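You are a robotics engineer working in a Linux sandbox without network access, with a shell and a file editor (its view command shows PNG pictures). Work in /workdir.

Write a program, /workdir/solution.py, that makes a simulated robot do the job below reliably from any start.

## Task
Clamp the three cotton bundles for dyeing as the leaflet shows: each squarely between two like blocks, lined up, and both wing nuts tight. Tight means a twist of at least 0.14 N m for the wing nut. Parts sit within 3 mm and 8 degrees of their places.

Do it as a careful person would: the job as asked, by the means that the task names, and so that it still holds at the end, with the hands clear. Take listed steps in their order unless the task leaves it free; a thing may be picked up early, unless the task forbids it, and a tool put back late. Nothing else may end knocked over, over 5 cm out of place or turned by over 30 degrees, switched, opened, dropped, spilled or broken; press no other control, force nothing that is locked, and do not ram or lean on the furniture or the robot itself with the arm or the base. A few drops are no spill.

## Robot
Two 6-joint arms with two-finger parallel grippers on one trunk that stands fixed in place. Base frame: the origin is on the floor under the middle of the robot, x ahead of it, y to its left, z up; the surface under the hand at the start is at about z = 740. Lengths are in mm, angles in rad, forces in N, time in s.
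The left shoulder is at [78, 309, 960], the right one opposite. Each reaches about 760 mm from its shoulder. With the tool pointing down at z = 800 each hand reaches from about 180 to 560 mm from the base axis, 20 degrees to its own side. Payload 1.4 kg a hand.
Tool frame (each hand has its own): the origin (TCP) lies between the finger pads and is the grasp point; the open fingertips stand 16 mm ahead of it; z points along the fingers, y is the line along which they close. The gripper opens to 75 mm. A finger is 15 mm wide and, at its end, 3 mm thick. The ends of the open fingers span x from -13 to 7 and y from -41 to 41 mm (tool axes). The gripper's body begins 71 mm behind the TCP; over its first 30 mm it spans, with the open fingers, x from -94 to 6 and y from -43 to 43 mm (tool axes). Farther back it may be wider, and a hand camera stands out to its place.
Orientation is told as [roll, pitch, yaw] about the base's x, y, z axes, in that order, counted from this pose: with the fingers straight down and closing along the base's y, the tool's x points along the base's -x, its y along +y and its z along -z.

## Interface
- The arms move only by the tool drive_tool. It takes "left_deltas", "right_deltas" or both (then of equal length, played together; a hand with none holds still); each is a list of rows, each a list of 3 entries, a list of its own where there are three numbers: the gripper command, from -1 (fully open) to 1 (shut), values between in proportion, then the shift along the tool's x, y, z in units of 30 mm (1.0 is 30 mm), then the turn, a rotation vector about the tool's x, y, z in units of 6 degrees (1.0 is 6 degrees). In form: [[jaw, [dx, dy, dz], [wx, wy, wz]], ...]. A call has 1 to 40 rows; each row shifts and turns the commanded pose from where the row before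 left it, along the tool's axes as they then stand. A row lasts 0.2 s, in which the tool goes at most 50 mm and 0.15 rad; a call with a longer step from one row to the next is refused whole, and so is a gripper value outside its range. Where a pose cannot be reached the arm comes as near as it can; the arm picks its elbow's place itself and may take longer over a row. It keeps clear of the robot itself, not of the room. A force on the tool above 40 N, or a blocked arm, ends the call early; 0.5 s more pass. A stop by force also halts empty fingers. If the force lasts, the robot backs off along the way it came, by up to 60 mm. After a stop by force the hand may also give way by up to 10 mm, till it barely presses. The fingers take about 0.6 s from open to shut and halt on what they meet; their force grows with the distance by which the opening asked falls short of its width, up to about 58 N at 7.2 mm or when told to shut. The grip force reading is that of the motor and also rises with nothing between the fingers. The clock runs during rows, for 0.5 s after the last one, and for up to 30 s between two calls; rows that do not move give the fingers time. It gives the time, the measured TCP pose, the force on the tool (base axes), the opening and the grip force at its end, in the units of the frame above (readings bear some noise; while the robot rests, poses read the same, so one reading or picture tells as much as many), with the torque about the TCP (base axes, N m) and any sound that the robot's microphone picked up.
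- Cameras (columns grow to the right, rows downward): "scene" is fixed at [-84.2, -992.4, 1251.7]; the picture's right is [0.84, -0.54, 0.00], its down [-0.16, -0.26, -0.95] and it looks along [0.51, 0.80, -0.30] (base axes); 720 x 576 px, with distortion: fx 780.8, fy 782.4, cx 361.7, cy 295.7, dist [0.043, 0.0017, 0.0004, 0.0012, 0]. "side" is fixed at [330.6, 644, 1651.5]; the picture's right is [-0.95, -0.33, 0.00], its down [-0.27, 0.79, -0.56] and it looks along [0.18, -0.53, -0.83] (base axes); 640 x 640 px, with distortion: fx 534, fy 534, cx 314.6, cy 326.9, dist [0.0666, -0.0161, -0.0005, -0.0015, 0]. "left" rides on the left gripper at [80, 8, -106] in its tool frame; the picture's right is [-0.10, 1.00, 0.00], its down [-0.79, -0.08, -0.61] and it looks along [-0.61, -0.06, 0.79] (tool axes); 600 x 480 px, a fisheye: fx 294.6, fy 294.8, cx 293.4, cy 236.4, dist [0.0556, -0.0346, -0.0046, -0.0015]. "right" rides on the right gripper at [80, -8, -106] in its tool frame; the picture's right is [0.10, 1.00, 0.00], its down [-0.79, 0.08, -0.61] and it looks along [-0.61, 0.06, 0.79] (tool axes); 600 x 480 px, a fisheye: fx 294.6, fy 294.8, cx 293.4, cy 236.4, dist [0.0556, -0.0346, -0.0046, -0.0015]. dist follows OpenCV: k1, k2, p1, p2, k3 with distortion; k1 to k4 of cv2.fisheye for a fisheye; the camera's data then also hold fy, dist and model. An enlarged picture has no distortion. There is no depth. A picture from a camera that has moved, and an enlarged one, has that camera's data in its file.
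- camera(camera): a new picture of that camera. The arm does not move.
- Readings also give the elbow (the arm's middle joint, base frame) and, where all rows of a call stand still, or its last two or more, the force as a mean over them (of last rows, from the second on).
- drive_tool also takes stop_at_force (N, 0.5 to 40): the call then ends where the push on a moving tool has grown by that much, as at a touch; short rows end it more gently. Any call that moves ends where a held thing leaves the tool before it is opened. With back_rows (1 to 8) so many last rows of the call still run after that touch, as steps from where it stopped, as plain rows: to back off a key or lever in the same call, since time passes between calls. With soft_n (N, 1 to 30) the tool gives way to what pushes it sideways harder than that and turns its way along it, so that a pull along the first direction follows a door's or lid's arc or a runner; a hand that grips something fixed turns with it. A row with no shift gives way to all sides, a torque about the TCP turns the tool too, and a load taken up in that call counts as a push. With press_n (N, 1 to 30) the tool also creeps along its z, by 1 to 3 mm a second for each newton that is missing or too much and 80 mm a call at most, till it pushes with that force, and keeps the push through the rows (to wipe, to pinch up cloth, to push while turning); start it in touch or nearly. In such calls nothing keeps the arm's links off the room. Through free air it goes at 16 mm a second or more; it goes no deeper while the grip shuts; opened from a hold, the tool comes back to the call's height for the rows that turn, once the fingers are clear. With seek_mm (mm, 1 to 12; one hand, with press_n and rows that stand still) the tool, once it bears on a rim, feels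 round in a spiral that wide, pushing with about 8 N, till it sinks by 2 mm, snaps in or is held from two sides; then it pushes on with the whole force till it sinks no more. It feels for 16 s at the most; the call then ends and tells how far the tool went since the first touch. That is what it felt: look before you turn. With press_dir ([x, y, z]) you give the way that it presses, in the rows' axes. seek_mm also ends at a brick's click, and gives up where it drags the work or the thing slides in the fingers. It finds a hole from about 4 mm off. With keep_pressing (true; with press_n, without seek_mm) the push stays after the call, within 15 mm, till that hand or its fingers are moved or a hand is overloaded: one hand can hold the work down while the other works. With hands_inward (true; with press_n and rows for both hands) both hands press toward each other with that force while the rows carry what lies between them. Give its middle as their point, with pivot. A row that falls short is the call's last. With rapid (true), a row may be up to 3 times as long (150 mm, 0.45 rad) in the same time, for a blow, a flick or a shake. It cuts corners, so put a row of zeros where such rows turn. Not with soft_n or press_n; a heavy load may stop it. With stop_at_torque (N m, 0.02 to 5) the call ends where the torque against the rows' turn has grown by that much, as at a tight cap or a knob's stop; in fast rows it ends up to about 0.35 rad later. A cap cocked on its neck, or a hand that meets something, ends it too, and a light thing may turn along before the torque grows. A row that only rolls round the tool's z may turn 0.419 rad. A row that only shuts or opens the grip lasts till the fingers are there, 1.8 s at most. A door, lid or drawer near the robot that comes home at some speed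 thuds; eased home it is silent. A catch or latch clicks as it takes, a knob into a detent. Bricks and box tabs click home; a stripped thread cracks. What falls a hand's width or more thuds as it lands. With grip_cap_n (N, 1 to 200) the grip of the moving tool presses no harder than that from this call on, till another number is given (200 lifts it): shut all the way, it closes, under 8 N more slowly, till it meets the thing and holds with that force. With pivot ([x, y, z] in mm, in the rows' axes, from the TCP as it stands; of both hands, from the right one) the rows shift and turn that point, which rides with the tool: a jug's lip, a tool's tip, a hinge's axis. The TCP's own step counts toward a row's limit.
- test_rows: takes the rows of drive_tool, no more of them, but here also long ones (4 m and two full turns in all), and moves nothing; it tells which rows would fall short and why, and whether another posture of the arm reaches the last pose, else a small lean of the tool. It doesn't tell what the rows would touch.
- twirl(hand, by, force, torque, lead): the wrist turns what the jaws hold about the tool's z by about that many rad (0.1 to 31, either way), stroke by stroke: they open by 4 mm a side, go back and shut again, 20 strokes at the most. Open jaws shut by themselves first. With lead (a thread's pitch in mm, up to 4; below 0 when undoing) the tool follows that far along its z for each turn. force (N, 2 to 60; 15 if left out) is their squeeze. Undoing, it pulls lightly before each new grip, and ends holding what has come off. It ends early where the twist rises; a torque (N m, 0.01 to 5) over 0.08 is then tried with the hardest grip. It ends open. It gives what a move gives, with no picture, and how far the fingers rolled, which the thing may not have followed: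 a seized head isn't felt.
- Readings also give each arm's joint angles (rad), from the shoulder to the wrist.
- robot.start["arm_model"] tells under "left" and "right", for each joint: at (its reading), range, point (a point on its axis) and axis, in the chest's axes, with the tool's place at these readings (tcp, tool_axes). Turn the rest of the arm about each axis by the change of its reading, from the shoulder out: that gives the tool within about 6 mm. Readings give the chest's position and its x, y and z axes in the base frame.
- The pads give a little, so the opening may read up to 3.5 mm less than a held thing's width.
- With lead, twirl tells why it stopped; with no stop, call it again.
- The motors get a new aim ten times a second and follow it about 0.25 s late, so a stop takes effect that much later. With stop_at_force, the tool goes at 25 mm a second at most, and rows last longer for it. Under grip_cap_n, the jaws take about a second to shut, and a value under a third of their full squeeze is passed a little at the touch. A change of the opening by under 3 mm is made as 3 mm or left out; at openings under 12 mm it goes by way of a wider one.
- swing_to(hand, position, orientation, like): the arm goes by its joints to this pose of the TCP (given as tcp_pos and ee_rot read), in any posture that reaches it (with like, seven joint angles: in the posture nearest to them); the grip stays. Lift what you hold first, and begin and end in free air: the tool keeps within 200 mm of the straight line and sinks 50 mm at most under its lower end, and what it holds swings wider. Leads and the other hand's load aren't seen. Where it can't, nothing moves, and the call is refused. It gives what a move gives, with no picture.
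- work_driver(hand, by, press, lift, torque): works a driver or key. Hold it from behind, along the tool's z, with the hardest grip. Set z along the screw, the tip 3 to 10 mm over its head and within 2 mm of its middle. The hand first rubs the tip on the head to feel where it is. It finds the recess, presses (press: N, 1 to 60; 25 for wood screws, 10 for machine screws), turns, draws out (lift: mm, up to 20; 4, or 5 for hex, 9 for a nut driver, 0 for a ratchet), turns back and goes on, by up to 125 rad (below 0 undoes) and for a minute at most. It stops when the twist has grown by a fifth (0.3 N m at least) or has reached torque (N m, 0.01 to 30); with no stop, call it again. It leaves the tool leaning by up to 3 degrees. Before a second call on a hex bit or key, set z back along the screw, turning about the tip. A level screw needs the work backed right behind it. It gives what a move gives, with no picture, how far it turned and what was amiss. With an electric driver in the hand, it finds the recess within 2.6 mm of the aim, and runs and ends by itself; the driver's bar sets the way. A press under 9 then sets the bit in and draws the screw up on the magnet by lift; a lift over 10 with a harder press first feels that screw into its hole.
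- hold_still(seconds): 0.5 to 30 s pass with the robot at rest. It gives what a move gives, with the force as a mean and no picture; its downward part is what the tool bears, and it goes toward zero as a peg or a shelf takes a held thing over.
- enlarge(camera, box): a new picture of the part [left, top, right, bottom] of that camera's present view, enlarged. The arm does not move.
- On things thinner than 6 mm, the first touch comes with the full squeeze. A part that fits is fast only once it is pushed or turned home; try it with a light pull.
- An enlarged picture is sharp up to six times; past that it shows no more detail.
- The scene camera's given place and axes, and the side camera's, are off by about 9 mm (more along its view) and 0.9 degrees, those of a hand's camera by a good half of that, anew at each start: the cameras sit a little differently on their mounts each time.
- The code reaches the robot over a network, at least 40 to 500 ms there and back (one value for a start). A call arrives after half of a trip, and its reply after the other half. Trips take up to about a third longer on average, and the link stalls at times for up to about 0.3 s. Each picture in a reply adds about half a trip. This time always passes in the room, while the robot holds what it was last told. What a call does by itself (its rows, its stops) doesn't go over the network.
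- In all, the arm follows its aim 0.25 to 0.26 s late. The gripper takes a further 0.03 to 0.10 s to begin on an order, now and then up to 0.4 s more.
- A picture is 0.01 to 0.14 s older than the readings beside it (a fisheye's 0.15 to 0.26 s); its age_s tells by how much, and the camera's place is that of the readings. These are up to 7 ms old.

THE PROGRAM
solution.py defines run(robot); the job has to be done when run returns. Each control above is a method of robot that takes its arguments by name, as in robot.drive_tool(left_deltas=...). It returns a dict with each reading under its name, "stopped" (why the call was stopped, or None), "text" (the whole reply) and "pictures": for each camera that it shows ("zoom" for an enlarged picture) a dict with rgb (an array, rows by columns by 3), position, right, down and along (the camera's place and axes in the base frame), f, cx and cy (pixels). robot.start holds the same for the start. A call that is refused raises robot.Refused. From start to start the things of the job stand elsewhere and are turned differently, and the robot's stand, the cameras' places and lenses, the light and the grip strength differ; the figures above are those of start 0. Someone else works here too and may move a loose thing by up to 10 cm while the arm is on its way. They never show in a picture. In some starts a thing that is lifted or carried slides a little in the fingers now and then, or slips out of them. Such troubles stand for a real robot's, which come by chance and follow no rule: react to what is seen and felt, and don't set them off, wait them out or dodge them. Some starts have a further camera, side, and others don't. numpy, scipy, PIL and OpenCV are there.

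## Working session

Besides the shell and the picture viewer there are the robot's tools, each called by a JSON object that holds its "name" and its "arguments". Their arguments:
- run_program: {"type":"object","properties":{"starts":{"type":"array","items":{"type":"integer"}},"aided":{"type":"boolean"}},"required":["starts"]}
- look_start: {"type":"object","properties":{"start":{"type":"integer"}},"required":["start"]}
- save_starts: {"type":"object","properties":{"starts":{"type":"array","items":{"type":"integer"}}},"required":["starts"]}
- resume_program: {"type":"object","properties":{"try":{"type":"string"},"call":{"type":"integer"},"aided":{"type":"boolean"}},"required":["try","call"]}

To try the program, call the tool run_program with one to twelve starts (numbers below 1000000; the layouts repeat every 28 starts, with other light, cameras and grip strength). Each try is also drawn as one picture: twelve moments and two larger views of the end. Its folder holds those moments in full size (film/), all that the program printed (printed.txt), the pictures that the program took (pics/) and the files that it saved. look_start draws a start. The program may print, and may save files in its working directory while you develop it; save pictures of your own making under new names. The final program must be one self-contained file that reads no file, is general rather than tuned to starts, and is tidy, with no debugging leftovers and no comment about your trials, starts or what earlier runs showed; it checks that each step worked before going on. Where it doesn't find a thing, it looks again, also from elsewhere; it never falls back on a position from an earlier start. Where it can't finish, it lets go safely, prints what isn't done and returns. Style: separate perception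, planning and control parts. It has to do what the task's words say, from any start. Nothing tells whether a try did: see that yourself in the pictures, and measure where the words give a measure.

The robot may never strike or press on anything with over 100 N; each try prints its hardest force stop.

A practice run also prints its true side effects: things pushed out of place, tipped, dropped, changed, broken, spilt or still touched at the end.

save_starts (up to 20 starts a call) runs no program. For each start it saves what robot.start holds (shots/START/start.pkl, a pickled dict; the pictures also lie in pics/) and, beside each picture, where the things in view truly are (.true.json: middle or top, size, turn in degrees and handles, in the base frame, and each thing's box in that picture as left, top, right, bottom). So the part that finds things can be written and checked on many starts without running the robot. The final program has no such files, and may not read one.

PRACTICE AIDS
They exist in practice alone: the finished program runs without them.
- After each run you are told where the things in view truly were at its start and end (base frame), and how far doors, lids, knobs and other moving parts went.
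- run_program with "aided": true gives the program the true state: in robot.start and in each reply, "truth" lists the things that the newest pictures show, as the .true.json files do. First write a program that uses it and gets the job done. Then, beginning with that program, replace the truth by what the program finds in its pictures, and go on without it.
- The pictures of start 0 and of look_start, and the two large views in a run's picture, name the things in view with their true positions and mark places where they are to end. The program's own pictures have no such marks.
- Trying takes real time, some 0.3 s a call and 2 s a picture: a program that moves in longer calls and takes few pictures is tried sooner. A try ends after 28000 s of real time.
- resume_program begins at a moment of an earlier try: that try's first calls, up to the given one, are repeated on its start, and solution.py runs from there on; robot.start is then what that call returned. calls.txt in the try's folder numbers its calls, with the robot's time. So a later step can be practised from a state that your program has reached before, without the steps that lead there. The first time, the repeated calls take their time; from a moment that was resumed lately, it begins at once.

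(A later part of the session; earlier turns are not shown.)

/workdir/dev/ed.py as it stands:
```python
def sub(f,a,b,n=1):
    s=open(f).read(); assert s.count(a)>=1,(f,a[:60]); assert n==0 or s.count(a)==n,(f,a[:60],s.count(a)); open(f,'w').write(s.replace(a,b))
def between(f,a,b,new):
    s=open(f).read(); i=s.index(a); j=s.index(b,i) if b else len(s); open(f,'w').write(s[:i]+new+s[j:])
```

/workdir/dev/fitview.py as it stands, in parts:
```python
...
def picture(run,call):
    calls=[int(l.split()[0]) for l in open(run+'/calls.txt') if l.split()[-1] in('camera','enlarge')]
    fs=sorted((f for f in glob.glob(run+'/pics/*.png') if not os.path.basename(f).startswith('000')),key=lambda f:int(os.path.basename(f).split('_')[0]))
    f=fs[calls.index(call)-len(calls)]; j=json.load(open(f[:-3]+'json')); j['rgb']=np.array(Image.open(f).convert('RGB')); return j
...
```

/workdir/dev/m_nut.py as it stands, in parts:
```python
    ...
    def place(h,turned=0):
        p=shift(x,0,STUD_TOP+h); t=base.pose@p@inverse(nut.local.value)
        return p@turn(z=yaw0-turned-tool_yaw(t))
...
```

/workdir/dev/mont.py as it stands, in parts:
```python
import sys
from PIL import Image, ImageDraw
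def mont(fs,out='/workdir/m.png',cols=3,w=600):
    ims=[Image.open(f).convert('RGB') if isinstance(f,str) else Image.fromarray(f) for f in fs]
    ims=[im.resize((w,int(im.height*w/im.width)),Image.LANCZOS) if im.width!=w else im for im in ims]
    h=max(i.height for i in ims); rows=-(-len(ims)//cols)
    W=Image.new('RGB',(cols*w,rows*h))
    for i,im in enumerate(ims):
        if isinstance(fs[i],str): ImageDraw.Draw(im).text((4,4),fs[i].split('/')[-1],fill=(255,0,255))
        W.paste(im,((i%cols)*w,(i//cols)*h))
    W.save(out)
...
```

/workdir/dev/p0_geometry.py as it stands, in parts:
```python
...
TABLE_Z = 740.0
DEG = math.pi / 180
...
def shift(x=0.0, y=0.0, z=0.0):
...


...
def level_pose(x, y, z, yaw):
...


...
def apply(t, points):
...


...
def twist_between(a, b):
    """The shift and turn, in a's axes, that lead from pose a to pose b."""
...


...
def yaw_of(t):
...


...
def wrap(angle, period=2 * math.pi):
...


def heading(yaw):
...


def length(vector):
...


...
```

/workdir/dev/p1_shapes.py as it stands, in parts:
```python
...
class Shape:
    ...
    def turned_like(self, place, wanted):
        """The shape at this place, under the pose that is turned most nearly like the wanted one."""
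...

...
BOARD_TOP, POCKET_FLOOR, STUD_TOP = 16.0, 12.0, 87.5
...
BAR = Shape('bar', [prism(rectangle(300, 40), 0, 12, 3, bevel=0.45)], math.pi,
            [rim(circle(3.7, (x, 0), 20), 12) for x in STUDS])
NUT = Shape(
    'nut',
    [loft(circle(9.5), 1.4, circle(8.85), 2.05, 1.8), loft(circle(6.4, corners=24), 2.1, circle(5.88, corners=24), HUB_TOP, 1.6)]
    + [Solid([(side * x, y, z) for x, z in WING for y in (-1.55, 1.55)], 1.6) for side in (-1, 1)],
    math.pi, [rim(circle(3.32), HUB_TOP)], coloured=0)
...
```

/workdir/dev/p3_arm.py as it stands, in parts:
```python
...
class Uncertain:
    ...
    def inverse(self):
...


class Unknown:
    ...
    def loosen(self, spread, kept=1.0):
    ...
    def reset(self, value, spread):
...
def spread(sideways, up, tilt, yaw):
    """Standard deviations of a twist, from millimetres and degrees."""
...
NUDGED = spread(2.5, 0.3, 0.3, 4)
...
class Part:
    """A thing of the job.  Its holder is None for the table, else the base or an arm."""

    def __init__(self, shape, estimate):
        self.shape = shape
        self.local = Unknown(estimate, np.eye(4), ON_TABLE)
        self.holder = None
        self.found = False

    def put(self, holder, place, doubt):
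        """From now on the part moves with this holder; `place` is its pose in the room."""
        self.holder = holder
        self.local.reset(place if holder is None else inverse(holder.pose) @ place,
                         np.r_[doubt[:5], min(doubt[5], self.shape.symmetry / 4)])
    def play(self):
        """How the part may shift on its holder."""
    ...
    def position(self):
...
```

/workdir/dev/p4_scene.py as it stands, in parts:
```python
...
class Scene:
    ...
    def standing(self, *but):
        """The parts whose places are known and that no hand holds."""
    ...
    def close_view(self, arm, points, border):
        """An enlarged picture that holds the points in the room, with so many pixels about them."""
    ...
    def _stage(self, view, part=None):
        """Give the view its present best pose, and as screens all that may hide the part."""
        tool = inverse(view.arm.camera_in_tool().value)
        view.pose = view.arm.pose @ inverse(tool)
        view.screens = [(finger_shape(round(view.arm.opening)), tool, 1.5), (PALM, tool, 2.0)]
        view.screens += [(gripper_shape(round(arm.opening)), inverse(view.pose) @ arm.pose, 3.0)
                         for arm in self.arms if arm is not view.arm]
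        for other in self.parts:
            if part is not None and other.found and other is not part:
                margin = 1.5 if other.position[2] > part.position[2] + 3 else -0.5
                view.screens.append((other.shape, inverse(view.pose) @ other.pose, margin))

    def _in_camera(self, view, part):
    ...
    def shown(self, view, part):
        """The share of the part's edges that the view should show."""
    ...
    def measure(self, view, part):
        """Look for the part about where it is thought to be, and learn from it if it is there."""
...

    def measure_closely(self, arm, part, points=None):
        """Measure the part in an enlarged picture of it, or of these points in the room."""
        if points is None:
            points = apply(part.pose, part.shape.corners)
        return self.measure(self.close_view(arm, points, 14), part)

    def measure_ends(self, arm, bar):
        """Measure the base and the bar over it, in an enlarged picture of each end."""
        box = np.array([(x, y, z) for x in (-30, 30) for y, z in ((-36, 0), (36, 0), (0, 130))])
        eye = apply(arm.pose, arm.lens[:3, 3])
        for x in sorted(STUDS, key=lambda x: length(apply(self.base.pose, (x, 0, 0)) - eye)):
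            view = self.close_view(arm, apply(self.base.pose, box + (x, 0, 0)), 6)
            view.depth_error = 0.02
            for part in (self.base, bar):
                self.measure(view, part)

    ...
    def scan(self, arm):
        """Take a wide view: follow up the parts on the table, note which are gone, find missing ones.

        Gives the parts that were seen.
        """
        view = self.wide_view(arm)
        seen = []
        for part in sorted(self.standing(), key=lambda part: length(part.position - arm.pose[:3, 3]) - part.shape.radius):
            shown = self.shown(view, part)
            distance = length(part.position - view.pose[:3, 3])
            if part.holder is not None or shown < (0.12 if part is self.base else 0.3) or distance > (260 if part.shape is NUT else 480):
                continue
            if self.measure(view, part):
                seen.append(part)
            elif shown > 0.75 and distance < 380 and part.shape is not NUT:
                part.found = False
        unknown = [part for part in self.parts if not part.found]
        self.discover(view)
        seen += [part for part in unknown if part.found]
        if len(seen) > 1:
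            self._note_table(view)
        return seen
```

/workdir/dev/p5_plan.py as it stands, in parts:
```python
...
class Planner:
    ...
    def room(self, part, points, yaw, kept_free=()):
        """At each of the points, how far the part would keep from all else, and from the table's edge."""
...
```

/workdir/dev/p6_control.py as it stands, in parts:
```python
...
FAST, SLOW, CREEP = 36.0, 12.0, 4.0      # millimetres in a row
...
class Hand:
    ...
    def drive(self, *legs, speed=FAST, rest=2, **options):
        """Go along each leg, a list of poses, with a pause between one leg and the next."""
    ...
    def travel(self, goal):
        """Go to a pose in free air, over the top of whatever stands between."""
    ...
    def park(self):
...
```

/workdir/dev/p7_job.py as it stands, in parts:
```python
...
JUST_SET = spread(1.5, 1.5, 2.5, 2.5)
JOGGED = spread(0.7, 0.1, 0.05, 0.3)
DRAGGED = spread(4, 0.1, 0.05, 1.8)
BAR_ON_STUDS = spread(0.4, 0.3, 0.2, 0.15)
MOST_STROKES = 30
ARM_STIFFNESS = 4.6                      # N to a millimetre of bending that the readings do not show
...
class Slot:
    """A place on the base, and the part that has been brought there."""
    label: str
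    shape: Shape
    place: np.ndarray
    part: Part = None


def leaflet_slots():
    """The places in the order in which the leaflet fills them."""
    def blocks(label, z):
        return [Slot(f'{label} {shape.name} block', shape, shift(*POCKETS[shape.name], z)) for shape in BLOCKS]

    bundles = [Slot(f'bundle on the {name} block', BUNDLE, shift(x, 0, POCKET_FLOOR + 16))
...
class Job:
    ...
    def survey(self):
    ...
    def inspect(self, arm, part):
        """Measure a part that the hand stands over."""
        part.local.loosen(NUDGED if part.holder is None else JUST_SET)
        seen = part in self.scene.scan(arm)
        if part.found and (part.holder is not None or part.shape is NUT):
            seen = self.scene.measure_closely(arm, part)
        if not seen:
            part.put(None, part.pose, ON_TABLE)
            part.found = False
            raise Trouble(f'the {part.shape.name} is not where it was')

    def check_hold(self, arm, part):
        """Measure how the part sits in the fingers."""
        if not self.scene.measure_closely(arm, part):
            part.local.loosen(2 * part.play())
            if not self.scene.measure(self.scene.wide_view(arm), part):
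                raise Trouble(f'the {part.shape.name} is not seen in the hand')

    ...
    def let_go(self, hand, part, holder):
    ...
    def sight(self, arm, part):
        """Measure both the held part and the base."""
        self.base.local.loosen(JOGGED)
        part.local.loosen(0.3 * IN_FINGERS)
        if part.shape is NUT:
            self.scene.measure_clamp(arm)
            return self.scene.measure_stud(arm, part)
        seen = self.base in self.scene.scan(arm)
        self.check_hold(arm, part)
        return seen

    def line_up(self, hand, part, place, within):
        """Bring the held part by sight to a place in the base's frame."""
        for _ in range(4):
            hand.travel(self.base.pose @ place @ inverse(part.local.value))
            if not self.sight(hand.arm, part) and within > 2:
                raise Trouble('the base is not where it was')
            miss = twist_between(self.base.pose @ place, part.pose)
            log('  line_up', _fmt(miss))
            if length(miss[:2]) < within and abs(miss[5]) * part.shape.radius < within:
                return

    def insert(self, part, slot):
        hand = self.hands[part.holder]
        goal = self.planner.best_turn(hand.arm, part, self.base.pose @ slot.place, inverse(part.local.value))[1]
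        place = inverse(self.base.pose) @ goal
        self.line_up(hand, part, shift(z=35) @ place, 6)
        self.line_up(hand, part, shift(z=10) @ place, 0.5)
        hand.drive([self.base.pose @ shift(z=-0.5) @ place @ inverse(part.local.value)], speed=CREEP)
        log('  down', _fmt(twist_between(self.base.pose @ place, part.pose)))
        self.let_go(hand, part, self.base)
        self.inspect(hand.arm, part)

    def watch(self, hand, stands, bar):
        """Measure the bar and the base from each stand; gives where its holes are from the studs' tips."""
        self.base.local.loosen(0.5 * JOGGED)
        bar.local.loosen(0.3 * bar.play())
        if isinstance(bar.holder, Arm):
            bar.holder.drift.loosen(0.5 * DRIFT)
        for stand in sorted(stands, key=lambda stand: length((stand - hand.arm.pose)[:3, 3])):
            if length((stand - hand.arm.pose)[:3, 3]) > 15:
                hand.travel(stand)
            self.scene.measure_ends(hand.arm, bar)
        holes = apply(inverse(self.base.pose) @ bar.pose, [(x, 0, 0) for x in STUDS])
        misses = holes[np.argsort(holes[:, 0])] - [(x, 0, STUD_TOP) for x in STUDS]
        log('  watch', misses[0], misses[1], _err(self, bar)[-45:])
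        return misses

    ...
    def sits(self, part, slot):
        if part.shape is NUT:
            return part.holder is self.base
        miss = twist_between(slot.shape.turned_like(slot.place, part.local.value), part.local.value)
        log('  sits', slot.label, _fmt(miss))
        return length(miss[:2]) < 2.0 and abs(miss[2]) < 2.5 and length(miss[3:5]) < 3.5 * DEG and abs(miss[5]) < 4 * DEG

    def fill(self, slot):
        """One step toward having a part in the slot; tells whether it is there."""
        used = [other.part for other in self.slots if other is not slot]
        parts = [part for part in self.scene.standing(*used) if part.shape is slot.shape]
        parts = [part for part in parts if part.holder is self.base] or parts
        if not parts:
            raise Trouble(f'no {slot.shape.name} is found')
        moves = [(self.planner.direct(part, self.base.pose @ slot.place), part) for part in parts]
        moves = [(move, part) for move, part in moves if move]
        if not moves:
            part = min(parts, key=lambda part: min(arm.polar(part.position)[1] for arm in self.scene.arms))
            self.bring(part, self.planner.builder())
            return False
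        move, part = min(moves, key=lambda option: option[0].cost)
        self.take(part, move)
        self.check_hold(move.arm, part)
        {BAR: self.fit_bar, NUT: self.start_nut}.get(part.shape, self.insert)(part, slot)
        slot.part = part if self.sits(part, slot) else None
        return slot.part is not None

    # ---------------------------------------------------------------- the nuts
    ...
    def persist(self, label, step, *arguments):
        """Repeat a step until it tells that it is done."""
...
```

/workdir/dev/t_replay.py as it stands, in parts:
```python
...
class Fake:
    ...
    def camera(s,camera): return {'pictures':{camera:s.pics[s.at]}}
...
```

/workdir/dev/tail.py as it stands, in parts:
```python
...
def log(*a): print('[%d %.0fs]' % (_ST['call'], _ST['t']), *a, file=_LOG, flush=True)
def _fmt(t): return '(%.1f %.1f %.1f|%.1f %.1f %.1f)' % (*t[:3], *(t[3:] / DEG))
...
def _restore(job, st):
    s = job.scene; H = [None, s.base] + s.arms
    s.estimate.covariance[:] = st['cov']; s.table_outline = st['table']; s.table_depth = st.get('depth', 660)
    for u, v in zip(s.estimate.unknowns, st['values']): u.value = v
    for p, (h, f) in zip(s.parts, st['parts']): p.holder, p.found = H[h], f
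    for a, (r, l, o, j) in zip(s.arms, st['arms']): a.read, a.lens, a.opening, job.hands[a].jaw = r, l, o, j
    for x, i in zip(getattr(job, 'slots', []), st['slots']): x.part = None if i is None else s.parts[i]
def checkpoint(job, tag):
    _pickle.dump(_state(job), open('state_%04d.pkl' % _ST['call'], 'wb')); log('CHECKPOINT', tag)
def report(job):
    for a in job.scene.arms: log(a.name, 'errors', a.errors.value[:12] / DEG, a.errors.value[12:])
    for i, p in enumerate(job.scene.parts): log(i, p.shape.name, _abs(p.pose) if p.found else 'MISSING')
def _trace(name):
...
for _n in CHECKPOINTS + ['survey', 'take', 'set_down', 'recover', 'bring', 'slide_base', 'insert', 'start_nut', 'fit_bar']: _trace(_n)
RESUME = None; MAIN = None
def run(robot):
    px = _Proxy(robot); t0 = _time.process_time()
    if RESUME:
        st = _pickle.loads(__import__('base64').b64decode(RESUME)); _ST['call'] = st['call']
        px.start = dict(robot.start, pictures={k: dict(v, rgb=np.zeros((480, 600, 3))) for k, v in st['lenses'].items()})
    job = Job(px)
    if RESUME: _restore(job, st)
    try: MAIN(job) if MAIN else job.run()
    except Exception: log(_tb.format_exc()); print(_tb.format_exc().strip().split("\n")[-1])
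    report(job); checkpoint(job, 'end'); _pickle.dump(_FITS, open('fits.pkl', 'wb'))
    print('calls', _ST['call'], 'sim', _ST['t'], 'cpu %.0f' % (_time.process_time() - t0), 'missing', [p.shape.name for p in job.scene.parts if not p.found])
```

```bash
cd /workdir/dev; cat p5_plan.py
```

```text
# ======================================================================================
# Planning
# ======================================================================================

@dataclass
class Grip:
    """How a kind of part is held."""
    width: float
    force: float
    tip_height: float                    # of the fingertips over the part's underside
    yaw: float = 0.0                     # of the tool in the part's frame
    across: float = 0.0                  # from the part's origin to the middle between the jaws
    pitch: float = 14 * DEG              # the one that suits best

    @property
    def opening(self):
        return min(WIDEST_OPENING, round(self.width + 22))

    @property
    def release(self):
        return round(self.width + 12)


GRIPS = {'round': Grip(38, 30, 7.0), 'square': Grip(33.6, 30, 7.0), 'triangle': Grip(37.5, 30, 7.0, across=6.25),
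         'bundle': Grip(52, 15, 4.5), 'bar': Grip(40, 55, 3.0, pitch=3 * DEG), 'nut': Grip(36, 200, 6.0, yaw=math.pi / 2)}
STUD_GRIP = Grip(6, 55, 50)
PITCHES = np.array([14, 3, 24, -8, 33, 41, 46]) * DEG
FINE_PITCHES = PITCHES[:4]
PAD_MIDDLE, FINGERTIP = (-1.0, 0.0, 11.0), [(6.5, 0.0, 16.0), (-6.5, 0.0, 16.0)]
SHUT_TIPS = [(x, y, 16.0) for x in (-6.5, 6.5) for y in (-2.5, 2.5)]
TABLE_GRID = np.array([(x, y, TABLE_Z) for x in range(240, 620, 20) for y in range(-640, 660, 20)])
LOOK_HEIGHT = 45.0
EASY_REACH = 475.0
IMPOSSIBLE = 100.0
STROKE_END = 90 * DEG                    # of the hand, to either side of the arm's direction


def grasp_pose(grip, pitch, flip=0.0):
    """The tool's pose in the frame of a part that it grips."""
    tool = tool_pose((0, 0, 0), 0.0, pitch)
    tool[:3, 3] = -apply(tool, PAD_MIDDLE)[0], 0, grip.tip_height - apply(tool, FINGERTIP)[:, 2].min()
    return shift(y=grip.across) @ turn(z=grip.yaw + flip) @ tool


def squared_in_jaws(held):
    """The pose in the tool's frame that a part takes when the jaws shut on its flat y faces."""
    across = np.array([0.0, math.copysign(1, held[1, 1]), 0.0])
    return pose(rotation(np.cross(held[:3, 1], across)) @ held[:3, :3], held[:3, 3] * (1, 0, 1))


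def tool_yaw(tool):
    return math.atan2(-tool[0, 1], tool[1, 1])


def gap(shape, place, part, floor=0.0):
    """About the least distance, up to 40 mm, from a shape at a pose to what of a part rises above the floor."""
    bodies = [body for body in part.shape.bodies if part.position[2] + body.vertices[:, 2].max() > floor]
    points = apply(inverse(part.pose) @ place, shape.points)
    points = points[(points[:, 2] < part.shape.height + 40) & (np.hypot(*points[:, :2].T) < part.shape.radius + 60)]
    if not len(points) or not bodies:
        return 40.0
    edges = apply(inverse(place) @ part.pose, np.vstack([body.points for body in bodies]))
    return float(min(*(body.distance(points).min() for body in bodies), shape.distance(edges).min(), 40.0))


@dataclass
class Move:
    """An arm that takes a part by a grasp, and the pose to which it is to bring the part."""
    cost: float
    arm: Arm
    grasp: np.ndarray
    goal: np.ndarray


def easiest(moves):
    return min((move for move in moves if move.cost < IMPOSSIBLE), key=lambda move: move.cost, default=None)


class Planner:
    """Chooses arms, grasps, places and paths from what the scene knows."""

    def __init__(self, scene):
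        self.scene = scene

    def clearance(self, shape, place, *ignored, floor=0.0):
        return min((gap(shape, place, part, floor) for part in self.scene.standing(*ignored)), default=40.0)

    # ---------------------------------------------------------------- paths

    @staticmethod
    def within_reach(arm, tool):
        """The pose, drawn in or raised forward as far as the elbow and the wrist need it."""
        for _ in range(40):
            elbow, wrist = arm.joints(arm.reading_for(tool, rounds=1))[2:4]
            azimuth = arm.polar(tool[:3, 3])[0]
            if elbow < JOINT_RANGES[2, 0] - 0.03:
                tool = shift(*-4 * heading(azimuth)) @ tool
            elif wrist > JOINT_RANGES[3, 1]:
                tool = pose(rotation(1.5 * DEG * heading(azimuth - math.pi / 2)) @ tool[:3, :3], tool[:3, 3])
            else:
                break
        return tool

    def sweep(self, arm, start, end):
        """Poses from start to end, round the arm's root and the way that the wrist can turn."""
        def unfold(tool):
            azimuth, radius = arm.polar(tool[:3, 3])
            yaw = azimuth + wrap(tool_yaw(tool) - azimuth)
            return np.array([azimuth, radius, tool[2, 3], yaw]), turn(z=-yaw) @ pose(tool[:3, :3])

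        (first, first_lean), (last, last_lean) = unfold(start), unfold(end)
        count = 1 + int(max(length(end[:3, 3] - start[:3, 3]) / 30, abs(last[3] - first[3]) / 0.25))
        poses = []
        for share in np.linspace(0, 1, count + 1):
            azimuth, radius, z, yaw = first + (last - first) * share
            tool = level_pose(*arm.point(azimuth, radius, z), yaw) @ blend(first_lean, last_lean, share)
            poses.append(self.within_reach(arm, tool))
        return poses

    def route(self, arm, goal):
        """Up, across and down to the goal, no higher than is needed to pass well clear of things."""
        start = arm.pose
        bodies = [(gripper_shape(5 * math.ceil(arm.opening / 5)), np.eye(4))]
        bodies += [(part.shape, part.local.value) for part in self.scene.parts if part.holder is arm]
        for height in TABLE_Z + np.array([40, 65, 90, 115, 135, 160]):
            path = self.sweep(arm, *(shift(z=max(0, height - tool[2, 3])) @ tool for tool in (start, goal)))
            if all(self.clearance(shape, tool @ local) > 14 for tool in path for shape, local in bodies) \
                    and not any(map(arm.meets_body, path)):
                break
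        return path

    @staticmethod
    def facing(arm, position, target):
        """The tool's pose at a position from which its camera has the target in the free part of its picture."""
        yaw, pitch = math.atan2(*(target - position)[1::-1]), 0.0
        for _ in range(3):
            sight = target - apply(tool_pose(position, yaw, pitch), arm.lens[:3, 3])
            pitch = math.atan2(length(sight[:2]), -sight[2]) - 17 * DEG
        return tool_pose(position, yaw, pitch)

    def watch_poses(self, watcher, worker, tool):
        """Two poses from which the watcher together best sees the bar's ends past the worker at this pose."""
        base = self.scene.base.pose
        middle = apply(base, (0, 0, 60))
        ends = apply(base, [(x, 0, z) for x in STUDS for z in (BOARD_TOP + 10, STUD_TOP + 15)])
        busy, gripper, back = worker.skeleton(tool), gripper_shape(40), inverse(tool)

        def keeps_off(watching):
            return nearest(np.vstack([watcher.skeleton(watching), watching[:3, 3]]), np.vstack([busy, ends])) > 150

        poses, gains = [], []
        for offset, radius, z in itertools.product(range(-60, 31, 10), range(240, 600, 50), range(900, 1110, 40)):
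            position = watcher.point(watcher.polar(middle)[0] - offset * DEG * watcher.side, radius, z)
            watching = self.facing(watcher, position, middle)
            if not 230 < position[0] < 560 or watcher.slack(watching) < 0.05 or watcher.meets_body(watching) \
                    or not keeps_off(watching):
                continue
            eye = apply(watching, watcher.lens[:3, 3])
            free = ~gripper.hides(apply(back, eye), apply(back, ends), 12.0)
            free &= [nearest(np.linspace(eye, end, 20), busy[:15]) > 60 for end in ends]
            sights = ends[1::2] - eye
            worth = (0.1 + 0.9 * free.reshape(2, 2).all(1)) * (400 / np.linalg.norm(sights, axis=1)) ** 2
            worth *= ramp(unit(eye - middle)[2], 0.2, 0.45)
            poses.append(watching)
            gains.append([w * (np.eye(3) - np.outer(s, s)) for w, s in zip(worth, unit(sights))])
        gains = np.array(gains)
        doubts = np.trace(np.linalg.inv(gains[:, None] + gains + 0.05 * np.eye(3)), axis1=3, axis2=4).sum(2)
        for pair in np.transpose(np.unravel_index(np.argsort(doubts, axis=None), doubts.shape)):
            if all(map(keeps_off, self.sweep(watcher, *(poses[k] for k in pair)))):
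                return [poses[k] for k in pair]

    # ---------------------------------------------------------------- grasps

    def strain(self, arm, tool, opening, *ignored):
        """How awkward it is to work at this pose of the tool; at least IMPOSSIBLE where it cannot be done."""
        slack = min(arm.slack(tool), arm.slack(shift(z=30) @ tool) + 0.02)
        gripper = gripper_shape(opening)
        heights = apply(tool, gripper.corners)[:, 2]
        if slack < 0 or heights[gripper.corners[:, 2] < -20].min() < TABLE_Z + 7 or arm.meets_body(tool):
            return IMPOSSIBLE * (2 + abs(slack))
        clearance = self.clearance(gripper, tool, *ignored, floor=heights.min() - 1.0)
        if clearance < 2.5:
            return IMPOSSIBLE + 2.5 - clearance
        return 4 * max(0.0, 0.2 - slack) + max(0.0, 1 - clearance / 12) + 0.15 * abs(arm.joints(tool)[5])

    def best_turn(self, arm, part, place, grasp, opening=None):
        """The least strain of holding the part at a place by this grasp, and the place turned to suit."""
        opening = opening or GRIPS[part.shape.name].release
        turned = [place @ like for like in part.shape.likenesses()]
        return min(((self.strain(arm, each @ grasp, opening, part), each) for each in turned),
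                   key=lambda option: option[0])

    def pickups(self, part, pitches, offsets=(0,)):
        """For each arm and way to hold the part: its cost, the arm and the grasp."""
        grip = GRIPS[part.shape.name]
        flips = (0.0, math.pi) if grip.across else (0.0,)
        for arm, pitch, flip, offset in itertools.product(self.scene.arms, pitches, flips, offsets):
            if arm.polar(part.position)[1] < 720 + abs(offset):
                grasp = shift(offset) @ grasp_pose(grip, pitch, flip)
                strain, turned = self.best_turn(arm, part, part.pose, grasp, grip.opening)
                if strain < IMPOSSIBLE:
                    cost = strain + 2.5 * abs(pitch - grip.pitch) + abs(offset) / 60
                    yield cost, arm, inverse(part.pose) @ turned @ grasp

    def direct(self, part, goal):
        """The easiest way to take the part to the goal in one go, or None."""
        def at_goal(arm, grasp):
            if part.shape is NUT:
                return self.stroke_strain(arm, part, goal, grasp)
            return self.best_turn(arm, part, goal, grasp)[0]

        return easiest(Move(cost + at_goal(arm, grasp), arm, grasp, goal) for cost, arm, grasp
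                       in self.pickups(part, FINE_PITCHES, (0, -30, 30) if part.shape is BAR else (0,)))

    @staticmethod
    def stroke_room(arm, tool):
        """How far the hand may still turn clockwise."""
        return wrap(tool_yaw(tool) - arm.polar(tool[:3, 3])[0]) + STROKE_END

    def stroke_start(self, arm, place, grasp):
        """The tool's pose at which it grips a nut for the longest stroke."""
        tools = [place @ like @ grasp for like in NUT.likenesses()]
        return min(tools, key=lambda tool: abs(self.stroke_room(arm, tool) - STROKE_END - 15 * DEG))

    def stroke_strain(self, arm, nut, place, grasp):
        """The strain of turning a nut at this place through whole strokes."""
        middle = arm.polar(place[:3, 3])[0] - tool_yaw(place @ grasp)
        return max(self.strain(arm, place @ turn(z=middle + angle) @ grasp, GRIPS['nut'].release, nut)
                   for angle in (-STROKE_END, 0, STROKE_END))

    def turning(self, nut):
        """The easiest arm and grasp by which to turn a nut that is on its stud, or None."""
        grip = GRIPS['nut']
        grasps = [(2.5 * abs(pitch - grip.pitch), grasp_pose(grip, pitch)) for pitch in FINE_PITCHES]
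        return easiest(Move(cost + self.stroke_strain(arm, nut, nut.pose, grasp), arm, grasp, nut.pose)
                       for arm in self.scene.arms for cost, grasp in grasps)

    # ---------------------------------------------------------------- bringing parts within reach

    def room(self, part, points, yaw, kept_free=()):
        """At each of the points, how far the part would keep from all else, and from the table's edge."""
        spine, girth = (np.linspace(-135, 135, 10), 24) if part.shape is BAR else ([0.0], part.shape.radius)
        discs = points[:, None] + np.outer(spine, heading(yaw)) + (0, 0, 5)
        others = [(other.shape, other.pose) for other in self.scene.standing(part)] + list(kept_free)
        rooms = [shape.solids[0].distance(apply(inverse(place), discs)).min(1) for shape, place in others]
        inside = [min(map(self.scene.room_on_table, row[[0, -1]])) for row in discs]
        return np.min(rooms, axis=0) - girth, np.array(inside) - girth

    def spots(self, part, points, yaw, kept_free=()):
        """Those of the points at which the part may stand, each with the room that it has there."""
        rooms, inside = self.room(part, points, yaw, kept_free)
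        return [(point, room) for point, room in zip(points, np.minimum(rooms, inside - 10)) if room > 10]

    def taking_strain(self, arm, part, place):
        """How awkward it would be for the arm to take the part from this place."""
        grip = GRIPS[part.shape.name]
        return min(self.best_turn(arm, part, place, grasp_pose(grip, pitch), grip.opening)[0] for pitch in FINE_PITCHES[:3])

    def relay(self, part, receiver, kept_free=()):
        """A move that sets the part down on the table where the receiving arm gets at it well, or None."""
        pickups = sorted(self.pickups(part, FINE_PITCHES if part.shape is BAR else PITCHES), key=lambda pickup: pickup[0])
        yaws = np.arange(0, 180, 15) * DEG if part.shape is BAR else [0.0]
        options = [(max(0, abs(receiver.polar(point)[1] - 370) - 80) / 25 + max(0, arm.polar(point)[1] - 480) / 50
                    + max(0, 50 - room) / 15 + length(point - part.position) / 400, arm, point, yaw)
                   for yaw in yaws if pickups for point, room in self.spots(part, TABLE_GRID, yaw, kept_free)
                   for arm in {pickup[1] for pickup in pickups}]
        moves = []
        for awkwardness, arm, point, yaw in sorted(options, key=lambda option: option[0])[:150]:
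            if moves and awkwardness > easiest(moves).cost - 1:
                break
            if part.shape is not BAR:
                yaw = np.mean([each.polar(point)[0] for each in (arm, receiver)]) - GRIPS[part.shape.name].yaw
            goal = level_pose(*point, yaw)
            awkwardness += self.taking_strain(receiver, part, goal)
            moves += [Move(cost + awkwardness + self.best_turn(arm, part, goal, grasp)[0], arm, grasp, goal)
                      for cost, _, grasp in [pickup for pickup in pickups if pickup[1] is arm][:4] if awkwardness < IMPOSSIBLE]
            moves = [move for move in moves if move.cost < IMPOSSIBLE]
        return easiest(moves)

    @staticmethod
    def press_pose(arm, point, roll):
        """The pose, as upright as the arm's reach allows, at which the shut fingertips bear on a point."""
        for pitch in np.arange(0, 56, 3) * DEG:
            tool = tool_pose((0, 0, 0), arm.polar(point)[0], pitch) @ turn(z=roll)
            tips = apply(tool, SHUT_TIPS)
            tool[:3, 3] = point - (*tips[:, :2].mean(0), tips[:, 2].min())
            if arm.slack(tool) > 0.06:
                break
        return tool

    def drag(self, part, receiver):
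        """How to draw in a part that no grasp reaches by pressing on its top: the arm and the tool's poses, or None."""
        yaw, top = yaw_of(part.pose), np.array([0, 0, HUB_TOP if part.shape is NUT else part.shape.height])
        steps = np.array([(x, y, 0) for x in range(-200, 1, 10) for y in range(-300, 301, 20)])
        points = flat_on_table(part.pose)[:3, 3] + steps
        options = [(length(point - part.position) / 100 + max(0, 35 - room) / 8 + max(0, arm.polar(point)[1] - 490) / 15
                    + 3 * (arm is not receiver), arm, point)
                   for point, room in self.spots(part, points, yaw) for arm in self.scene.arms if arm.polar(point)[1] < 560]
        best = (IMPOSSIBLE, None)
        for awkwardness, taker, point in sorted(options, key=lambda option: option[0])[:200]:
            if awkwardness > best[0] - 0.5:
                break
            track = np.linspace(part.position, point, 2 + int(length(point - part.position) / 25))
            rooms = self.room(part, track, yaw)[0]
            if rooms[1:].min() < min(8, rooms[0]) or self.taking_strain(taker, part, level_pose(*point, yaw)) >= IMPOSSIBLE:
                continue
            for arm, roll in itertools.product(self.scene.arms, (-90 * DEG, 90 * DEG)):
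                if arm.polar(part.position)[1] < 750:
                    tools = [self.press_pose(arm, each + top, roll) for each in track]
                    strain = max(self.strain(arm, tool, 0, part) for tool in tools) + 8 * max(0, tilt_of(tools[0]) - 35 * DEG)
                    best = min(best, (awkwardness + strain, (arm, tools)), key=lambda option: option[0])
        return best[1]

    # ---------------------------------------------------------------- the base

    @staticmethod
    def stretch(arm, base_pose):
        """By how much the studs lie outside the ring in which the arm works at ease."""
        radii = [arm.polar(apply(base_pose, (x, 0, 0)))[1] for x in (*STUDS, 0)]
        return max(max(radii) - EASY_REACH, 260 - min(radii))

    def builder(self):
        """The arm that reaches the base best."""
        return min(self.scene.arms, key=lambda arm: self.stretch(arm, self.scene.base.pose))

    def base_move(self):
        """Where to slide the base so that one arm reaches both studs: the path, and the parts in its way."""
        base, best = self.scene.base, (math.inf, None, [])
        steps = range(-200, 201, 20)
        goals = [level_pose(*base.position + (x, y, 0), yaw_of(base.pose) + yaw * DEG)
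                 for x in steps for y in steps for yaw in (0, -12, 12, -25, 25, -40, 40)]
        options = []
        for goal in goals:
            stretch = min(self.stretch(arm, goal) for arm in self.scene.arms)
            if stretch < -8:
                ends = apply(goal, [(x, 0, 0) for x in STUDS]) - apply(base.pose, [(x, 0, 0) for x in STUDS])
                twist = abs(wrap(yaw_of(goal) - yaw_of(base.pose)))
                options.append((np.linalg.norm(ends, axis=1).mean() + 100 * twist + 2 * max(0, stretch + 25), goal))
        for cost, goal in sorted(options, key=lambda option: option[0]):
            if cost > best[0]:
                break
            if min(self.scene.room_on_table(corner) for corner in apply(goal, BASE.solids[0].vertices)) < 15:
                continue
            path = [blend(base.pose, goal, share) for share in np.linspace(0, 1, 6)[1:]]
            gaps = {part: [BASE.solids[0].distance(apply(inverse(place) @ part.pose, part.shape.points)).min()
                           for place in path] for part in self.scene.standing(base) if part.holder is None}
            in_way = [part for part in gaps if min(gaps[part]) < 10 or gaps[part][-1] < 22]
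            cost += sum(1000 if part.shape is BAR else 90 for part in in_way)
            best = min(best, (cost, path, in_way), key=lambda option: option[0])
        return best[1:]

    def stud_grasp(self, path):
        """The easiest arm and grasp by which to slide the base along the path, or None."""
        base, moves = self.scene.base, []
        for arm, x, pitch, yaw in itertools.product(self.scene.arms, STUDS, PITCHES[:5], np.arange(0, 360, 20) * DEG):
            grasp = shift(x) @ turn(z=yaw) @ grasp_pose(STUD_GRIP, pitch)
            cost = sum(self.strain(arm, place @ grasp, 40, base) for place in (base.pose, path[-1]))
            travel = length((path[-1] @ grasp - base.pose @ grasp)[:3, 3])
            moves.append(Move(cost + abs(pitch) - travel / 30, arm, grasp, path[-1]))
        return easiest(moves)
```

```bash
cd /workdir/dev; cat ed.py build.py lg.sh lib.py fitview.py; ls ../runs | tail -8; cp -r /workdir/dev /workdir/dev_bak_037
```

```text
def sub(f,a,b,n=1):
    s=open(f).read(); assert s.count(a)>=1,(f,a[:60]); assert n==0 or s.count(a)==n,(f,a[:60],s.count(a)); open(f,'w').write(s.replace(a,b))
def between(f,a,b,new):
    s=open(f).read(); i=s.index(a); j=s.index(b,i) if b else len(s); open(f,'w').write(s[:i]+new+s[j:])
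"""build.py [final] [main=FILE] [resume=STATE.pkl]"""
import glob,sys,base64,os
d=os.path.dirname(os.path.abspath(__file__)); a=dict((x.split('=')+[1])[:2] for x in sys.argv[1:])
s=''.join(open(f).read() for f in sorted(glob.glob(d+'/p[0-9]_*.py')))
import re
s=re.sub(r'\n{4,}','\n\n\n',s)
if 'final' not in a:
    s+=open(d+'/tail.py').read()
    if 'resume' in a: s+='RESUME = %r\n'%base64.b64encode(open(a['resume'],'rb').read()).decode()
    if 'main' in a: s+=open(a['main']).read()+'\nMAIN = main\n'
compile(s,'solution.py','exec'); open(d+'/../solution.py','w').write(s); print(len(s.split('\n')),'lines')
#!/bin/bash
# lg.sh RUN [from] [to] : short log
f=$(ls -d /workdir/runs/$1* | head -1)/log.txt
awk -v a=${2:-0} -v b=${3:-99999} '/^\[/{n=substr($1,2)+0} n>=a&&n<=b' $f | grep -E "${4:-CHECKPOINT|TROUBLE|> |line_up|down|sits|FAIL|REFUSED|Error|stop|reach}" | cut -c1-${5:-170}
import glob,os,pickle,sys
_d=os.path.dirname(os.path.abspath(__file__))
for _f in sorted(glob.glob(_d+'/p[0-9]_*.py')): exec(compile(open(_f).read(),_f,'exec'))
from mont import mont
sys.path.insert(0,'/workdir')
np.set_printoptions(precision=2,suppress=True,linewidth=200)
def overlay(view,items,S=2,crop=None):
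    im=cv2.resize(view.rgb.astype(np.uint8),None,fx=S,fy=S,interpolation=cv2.INTER_CUBIC); allp=[]
    for shape,place in items:
        e=project_edges(view,shape,place); allp.append(e.uv)
        for p,o in zip(e.uv,e.outline): cv2.circle(im,tuple(int(round(x*16)) for x in (p+.5)*S-.5),14,(255,0,255) if o else (0,255,0),-1,cv2.LINE_AA,4)
    if crop and len(np.vstack(allp)):
        p=np.vstack(allp)*S; c=(p.min(0)+p.max(0))/2; r=(p.max(0)-p.min(0)).max()/2+crop
        im=cv2.getRectSubPix(im,(int(2*r),int(2*r)),tuple(c))
    return im
def true_pose(t): return level_pose(t['centre'][0],t['centre'][1],t['foot_top_z'][0],t['yaw']*DEG)
def reading_pose(r,h): return pose(Rotation.from_euler('xyz',r[h+'_ee_rot']).as_matrix()@FINGERS_DOWN,r[h+'_tcp_pos'])
def restored(run,call):
    from layouts import start
    run=run if '/' in run else glob.glob(f'/workdir/runs/{run}*')[0]
    fs=sorted(glob.glob(run+'/state_*.pkl')); f=[x for x in fs if int(x[-8:-4])<=call][-1]; st=pickle.load(open(f,'rb'))
    class R: pass
    r=R(); r.start=start(int(run.split('start')[-1])%28); job=Job(r)
    t=open(_d+'/tail.py').read(); exec(t[t.index('def _restore'):t.index('def checkpoint')],globals()); _restore(job,st); return job
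"""fitview.py RUNFOLDER fit numbers... [refit] -> m.png (magenta/green: fit; yellow: expected)"""
from lib import *
import json
from PIL import Image
SH={s.name:s for s in BLOCKS+[BUNDLE,BAR,BASE,NUT,PALM,gripper_shape(39)]}
sh=lambda n: SH[n] if isinstance(n,str) else finger_shape(n)
def picture(run,call):
    calls=[int(l.split()[0]) for l in open(run+'/calls.txt') if l.split()[-1] in('camera','enlarge')]
    fs=sorted((f for f in glob.glob(run+'/pics/*.png') if not os.path.basename(f).startswith('000')),key=lambda f:int(os.path.basename(f).split('_')[0]))
    f=fs[calls.index(call)-len(calls)]; j=json.load(open(f[:-3]+'json')); j['rgb']=np.array(Image.open(f).convert('RGB')); return j
def load(run,f):
    v=View(picture(run,f['call'])); v.screens=[(sh(n),p,m) for n,p,m in f['screens']]; return v
def folder(x): return x if '/' in x else glob.glob(f'/workdir/runs/{x}*')[0]
if __name__=='__main__':
    run=folder(sys.argv[1]); F=pickle.load(open(run+'/fits.pkl','rb')); ims=[]; A=sys.argv[2:]
    for i in [int(x) for x in A if x.isdigit()]:
        f=F[i]; v=load(run,f); s=sh(f['shape']); place,sup=f['place'],f['support']
        if 'refit' in A: fit=match(v,s,f['expected'],f['doubt']); place,sup=fit.place,fit.support
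        e=project_edges(v,s,place); ext=np.ptp(e.uv,axis=0).max() if len(e.uv) else 600; S=int(np.clip(450/ext,1,8))
        im=overlay(v,[(s,place)] if 'bare' not in A else [],S=S,crop=None if 'full' in A or 'bare' in A else 60); im=cv2.resize(im,(600,int(600*im.shape[0]/im.shape[1])))
        cv2.putText(im,'#%d c%d %s %.2f'%(i,f['call'],f['shape'],sup),(4,22),0,.7,(255,0,0),2); ims.append(im)
    mont(ims,cols=min(3,len(ims)),w=600 if len(ims)<7 else 480)
035_start25
035_start3
035_start4
036_start4
037_start0
037_start1
037_start22
037_start4
```

```bash
cd /workdir/dev; cat > /tmp/e1.py <<'EOF'
import sys; sys.path.insert(0,'/workdir/dev')
from ed import *
# ---- Part: settled
sub('p3_arm.py','''    """A thing of the job.  Its holder is None for the table, else the base or an arm."""
''','''    """A thing of the job.  Its holder is None for the table, else the base or an arm.

    A part that is settled in its place on the base serves as a mark of where the base is.
    """
''')
sub('p3_arm.py','''        self.found = False

    def put(self, holder, place, doubt):
        """From now on the part moves with this holder; `place` is its pose in the room."""
        self.holder = holder
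''','''        self.found = self.settled = False

    def put(self, holder, place, doubt):
        """From now on the part moves with this holder; `place` is its pose in the room."""
        self.holder, self.settled = holder, False
''')
# ---- Scene
sub('p4_scene.py','''                margin = 1.5 if other.position[2] > part.position[2] + 3 else -0.5
''','''                margin = 1.5 if other.position[2] > part.position[2] + 3 else -0.5
                margin += 2.5 * (other.settled and part is self.base)
''')
sub('p4_scene.py','''            part.local.loosen(2 * part.play())
            fit = max''','''            moved = self.base if part.settled else part
            moved.local.loosen(2 * moved.play())
            fit = max''')
between('p4_scene.py','    def measure_closely(','    def measure_ends(','''    def measure_closely(self, arm, part):
        """Measure the part, and the settled ones under it, in one enlarged picture."""
        under = [other for other in self.standing(part) if other.settled and length((other.position - part.position)[:2]) < 20]
        view = self.close_view(arm, np.vstack([apply(each.pose, each.shape.corners) for each in [part] + under]), 14)
        for other in under:
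            if self.shown(view, other) > 0.2:
                self.measure(view, other)
        return self.measure(view, part)

''')
sub('p4_scene.py','''            if part.holder is not None or shown < (0.12 if part is self.base else 0.3) or distance > (260 if part.shape is NUT else 480):
                continue
            if self.measure(view, part):
                seen.append(part)
            elif shown > 0.75 and distance < 380 and part.shape is not NUT:
''','''            if part.holder is not None and not part.settled or shown < (0.12 if part is self.base else 0.3) \\
                    or distance > (260 if part.shape is NUT else 480):
                continue
            if self.measure(view, part):
                seen.append(part)
            elif shown > 0.75 and distance < 380 and part.shape is not NUT and not part.settled:
''')
sub('p4_scene.py','follow up the parts on the table, note which','follow up the standing parts, note which')
# ---- Job
sub('p7_job.py','''JOGGED = spread(0.7, 0.1, 0.05, 0.3)
''','''JOGGED = spread(0.7, 0.1, 0.05, 0.3)
STACKED = spread(1.5, 0.25, 0.3, 2.5)
IN_POCKET = spread(0.3, 0.1, 0.2, 0.7)
''')
sub('p7_job.py','''    part: Part = None

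''','''    part: Part = None
    attempts: int = 0

    @property
    def is_pocket(self):
        return self.place[2, 3] < BOARD_TOP

''')
sub('p7_job.py','''        part.local.loosen(NUDGED if part.holder is None else JUST_SET)
        seen = part in self.scene.scan(arm)
''','''        (part if part.holder is None else self.base).local.loosen(NUDGED)
        seen = part in self.scene.scan(arm)
''')
sub('p7_job.py','''        seen = self.base in self.scene.scan(arm)
        self.check_hold(arm, part)
''','''        seen = any(other is self.base or other.settled for other in self.scene.scan(arm))
        self.check_hold(arm, part)
''')
sub('p7_job.py','''        for _ in range(4):
            hand.travel(self.base.pose @ place''','''        for _ in range(5):
            hand.travel(self.base.pose @ place''')
sub('p7_job.py','abs(miss[5]) * part.shape.radius < within','20 * abs(miss[5]) < within')
between('p7_job.py','''        self.line_up(hand, part, shift(z=10) @ place, 0.5)''','    def watch(','''        if slot.is_pocket:
            self.line_up(hand, part, shift(z=10) @ place, 0.5)
            hand.drive([self.base.pose @ shift(z=-0.5) @ place @ inverse(part.local.value)], speed=CREEP)
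        else:
            self.line_up(hand, part, shift(z=16) @ place, 2)
            self.line_up(hand, part, shift(z=1.5) @ place, 0.7)
        log('  down', _fmt(twist_between(self.base.pose @ place, part.pose)))
        self.let_go(hand, part, self.base)
        if not slot.is_pocket:
            part.local.reset(level_pose(*part.local.value[:2, 3], place[2, 3], yaw_of(part.local.value)), STACKED)
        self.inspect(hand.arm, part)

''')
sub('p7_job.py','''        return length(miss[:2]) < 2.0 and abs(miss[2]) < 2.5''','''        allowed = 2.0 if slot.is_pocket or part.shape is BAR else min(1.2 + 0.3 * slot.attempts, 2.5)
        return length(miss[:2]) < allowed and abs(miss[2]) < 2.5''')
sub('p7_job.py','''        {BAR: self.fit_bar, NUT: self.start_nut}.get(part.shape, self.insert)(part, slot)
        slot.part = part if self.sits(part, slot) else None
        return slot.part is not None
''','''        slot.attempts += 1
        {BAR: self.fit_bar, NUT: self.start_nut}.get(part.shape, self.insert)(part, slot)
        if not self.sits(part, slot):
            return False
        slot.part, part.settled = part, part.shape not in (BAR, NUT)
        if slot.is_pocket:
            part.local.reset(slot.shape.turned_like(slot.place, part.local.value), IN_POCKET)
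        return True
''')
# ---- tail
sub('tail.py','''    for x, i in zip(getattr(job, 'slots', []), st['slots']): x.part = None if i is None else s.parts[i]
''','''    for x, i in zip(getattr(job, 'slots', []), st['slots']):
        x.part = None if i is None else s.parts[i]
        if x.part:
            x.part.settled = x.shape not in (BAR, NUT)
            if x.is_pocket: x.part.local.reset(x.shape.turned_like(x.place, x.part.local.value), IN_POCKET)
''')
sub('tail.py','''    report(job); checkpoint(job, 'end');''','''    report(job); checkpoint(job, 'end')
    try: verdict(job, px)
    except Exception: log(_tb.format_exc())
   ''')
sub('tail.py','''RESUME = None; MAIN = None
''','''def verdict(job, px):
    """True errors of the parts on the base, from the practice aid."""
    if not _ST['truth']: return
    T = px.camera(camera='scene').get('truth'); T = T['things'] if isinstance(T, dict) else T
    b = [t for t in T if 'base' in t['name'].split()][0]; B = level_pose(*b['centre'][:2], TABLE_Z, b['yaw'] * DEG)
    e = job.base.pose; dy = wrap(yaw_of(e) - yaw_of(B), math.pi)
    def centroid(t):
        c = np.array(t['centre'], float)
        return c - 6.25 * heading((t['yaw'] + 90) * DEG) if 'triangle' in t['name'] else c
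    B = level_pose(*b['centre'][:2], TABLE_Z, yaw_of(e) - dy); out = []
    for s in job.slots:
        c = [(t, apply(inverse(B), centroid(t)) - s.place[:3, 3] - (0, 0, s.shape.height / 2)) for t in T if s.shape.name in t['name'].split()]
        if not c or s.part is None: continue
        t, d = min(c, key=lambda o: length(o[1]))
        out.append('%s(%.0f %.0f|%.0f)' % (s.shape.name[:2], d[0], d[1], wrap(t['yaw'] * DEG - yaw_of(B), s.shape.symmetry) / DEG if s.shape is not NUT else t['centre'][2]))
        log('true', s.label, d, 'est', _fmt(twist_between(s.shape.turned_like(s.place, s.part.local.value), s.part.local.value)))
    print(*out)
RESUME = None; MAIN = None
''')
EOF
python /tmp/e1.py; cat > m_stack.py <<'EOF'
def main(job):
    if not RESUME:
        job.survey()
        job.persist('base', job.position_base)
    for slot in job.slots[:9]:
        if slot.part is None:
            job.persist(slot.label, job.fill, slot)
    for hand in job.hands.values():
        hand.park()
EOF
./lg.sh 037_start0 0 999 CHECKPOINT | head -20; ./lg.sh 037_start1 0 999 CHECKPOINT | head -20; ./lg.sh 037_start4 0 999 CHECKPOINT | head -12
```

```text
[19 44s] CHECKPOINT position_base 
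[27 63s] CHECKPOINT position_base 
[27 63s] CHECKPOINT fill lower round block
[53 102s] CHECKPOINT fill lower square block
[70 132s] CHECKPOINT fill lower triangle block
[93 165s] CHECKPOINT fill bundle on the round block
[103 195s] CHECKPOINT fill bundle on the round block
[129 232s] CHECKPOINT fill bundle on the square block
[140 265s] CHECKPOINT fill bundle on the square block
[163 306s] CHECKPOINT fill bundle on the triangle block
[173 333s] CHECKPOINT fill bundle on the triangle block
[196 364s] CHECKPOINT fill upper round block
[216 396s] CHECKPOINT fill upper square block
[242 433s] CHECKPOINT fill upper triangle block
[259 460s] CHECKPOINT fill bar
[259 460s] CHECKPOINT draw_in bar9  
[271 504s] CHECKPOINT fill bar
[289 553s] CHECKPOINT fill bar
[300 584s] CHECKPOINT fill bar
[364 700s] CHECKPOINT fill wing nut by the round blocks
[18 38s] CHECKPOINT position_base 
[28 62s] CHECKPOINT position_base 
[40 88s] CHECKPOINT position_base 
[48 108s] CHECKPOINT position_base 
[48 108s] CHECKPOINT fill lower round block
[59 138s] CHECKPOINT fill lower round block
[86 182s] CHECKPOINT fill lower square block
[97 212s] CHECKPOINT fill lower square block
[115 249s] CHECKPOINT fill lower triangle block
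[126 279s] CHECKPOINT fill lower triangle block
[147 321s] CHECKPOINT fill bundle on the round block
[170 357s] CHECKPOINT fill bundle on the square block
[196 394s] CHECKPOINT fill bundle on the triangle block
[216 424s] CHECKPOINT fill upper round block
[227 452s] CHECKPOINT fill upper round block
[254 492s] CHECKPOINT fill upper round block
[281 526s] CHECKPOINT fill upper square block
[292 556s] CHECKPOINT fill upper square block
[319 600s] CHECKPOINT fill upper triangle block
[330 629s] CHECKPOINT fill upper triangle block
[19 44s] CHECKPOINT position_base 
[27 64s] CHECKPOINT position_base 
[27 64s] CHECKPOINT fill lower round block
[53 103s] CHECKPOINT fill lower square block
[73 138s] CHECKPOINT fill lower triangle block
[90 170s] CHECKPOINT fill bundle on the round block
[101 204s] CHECKPOINT fill bundle on the round block
[127 249s] CHECKPOINT fill bundle on the round block
[157 282s] CHECKPOINT fill bundle on the round block
[184 312s] CHECKPOINT fill bundle on the round block
[211 341s] CHECKPOINT fill bundle on the round block
[238 370s] CHECKPOINT end
```

```bash
cd /workdir/dev; python build.py main=m_stack.py
```

```text
2193 lines
```

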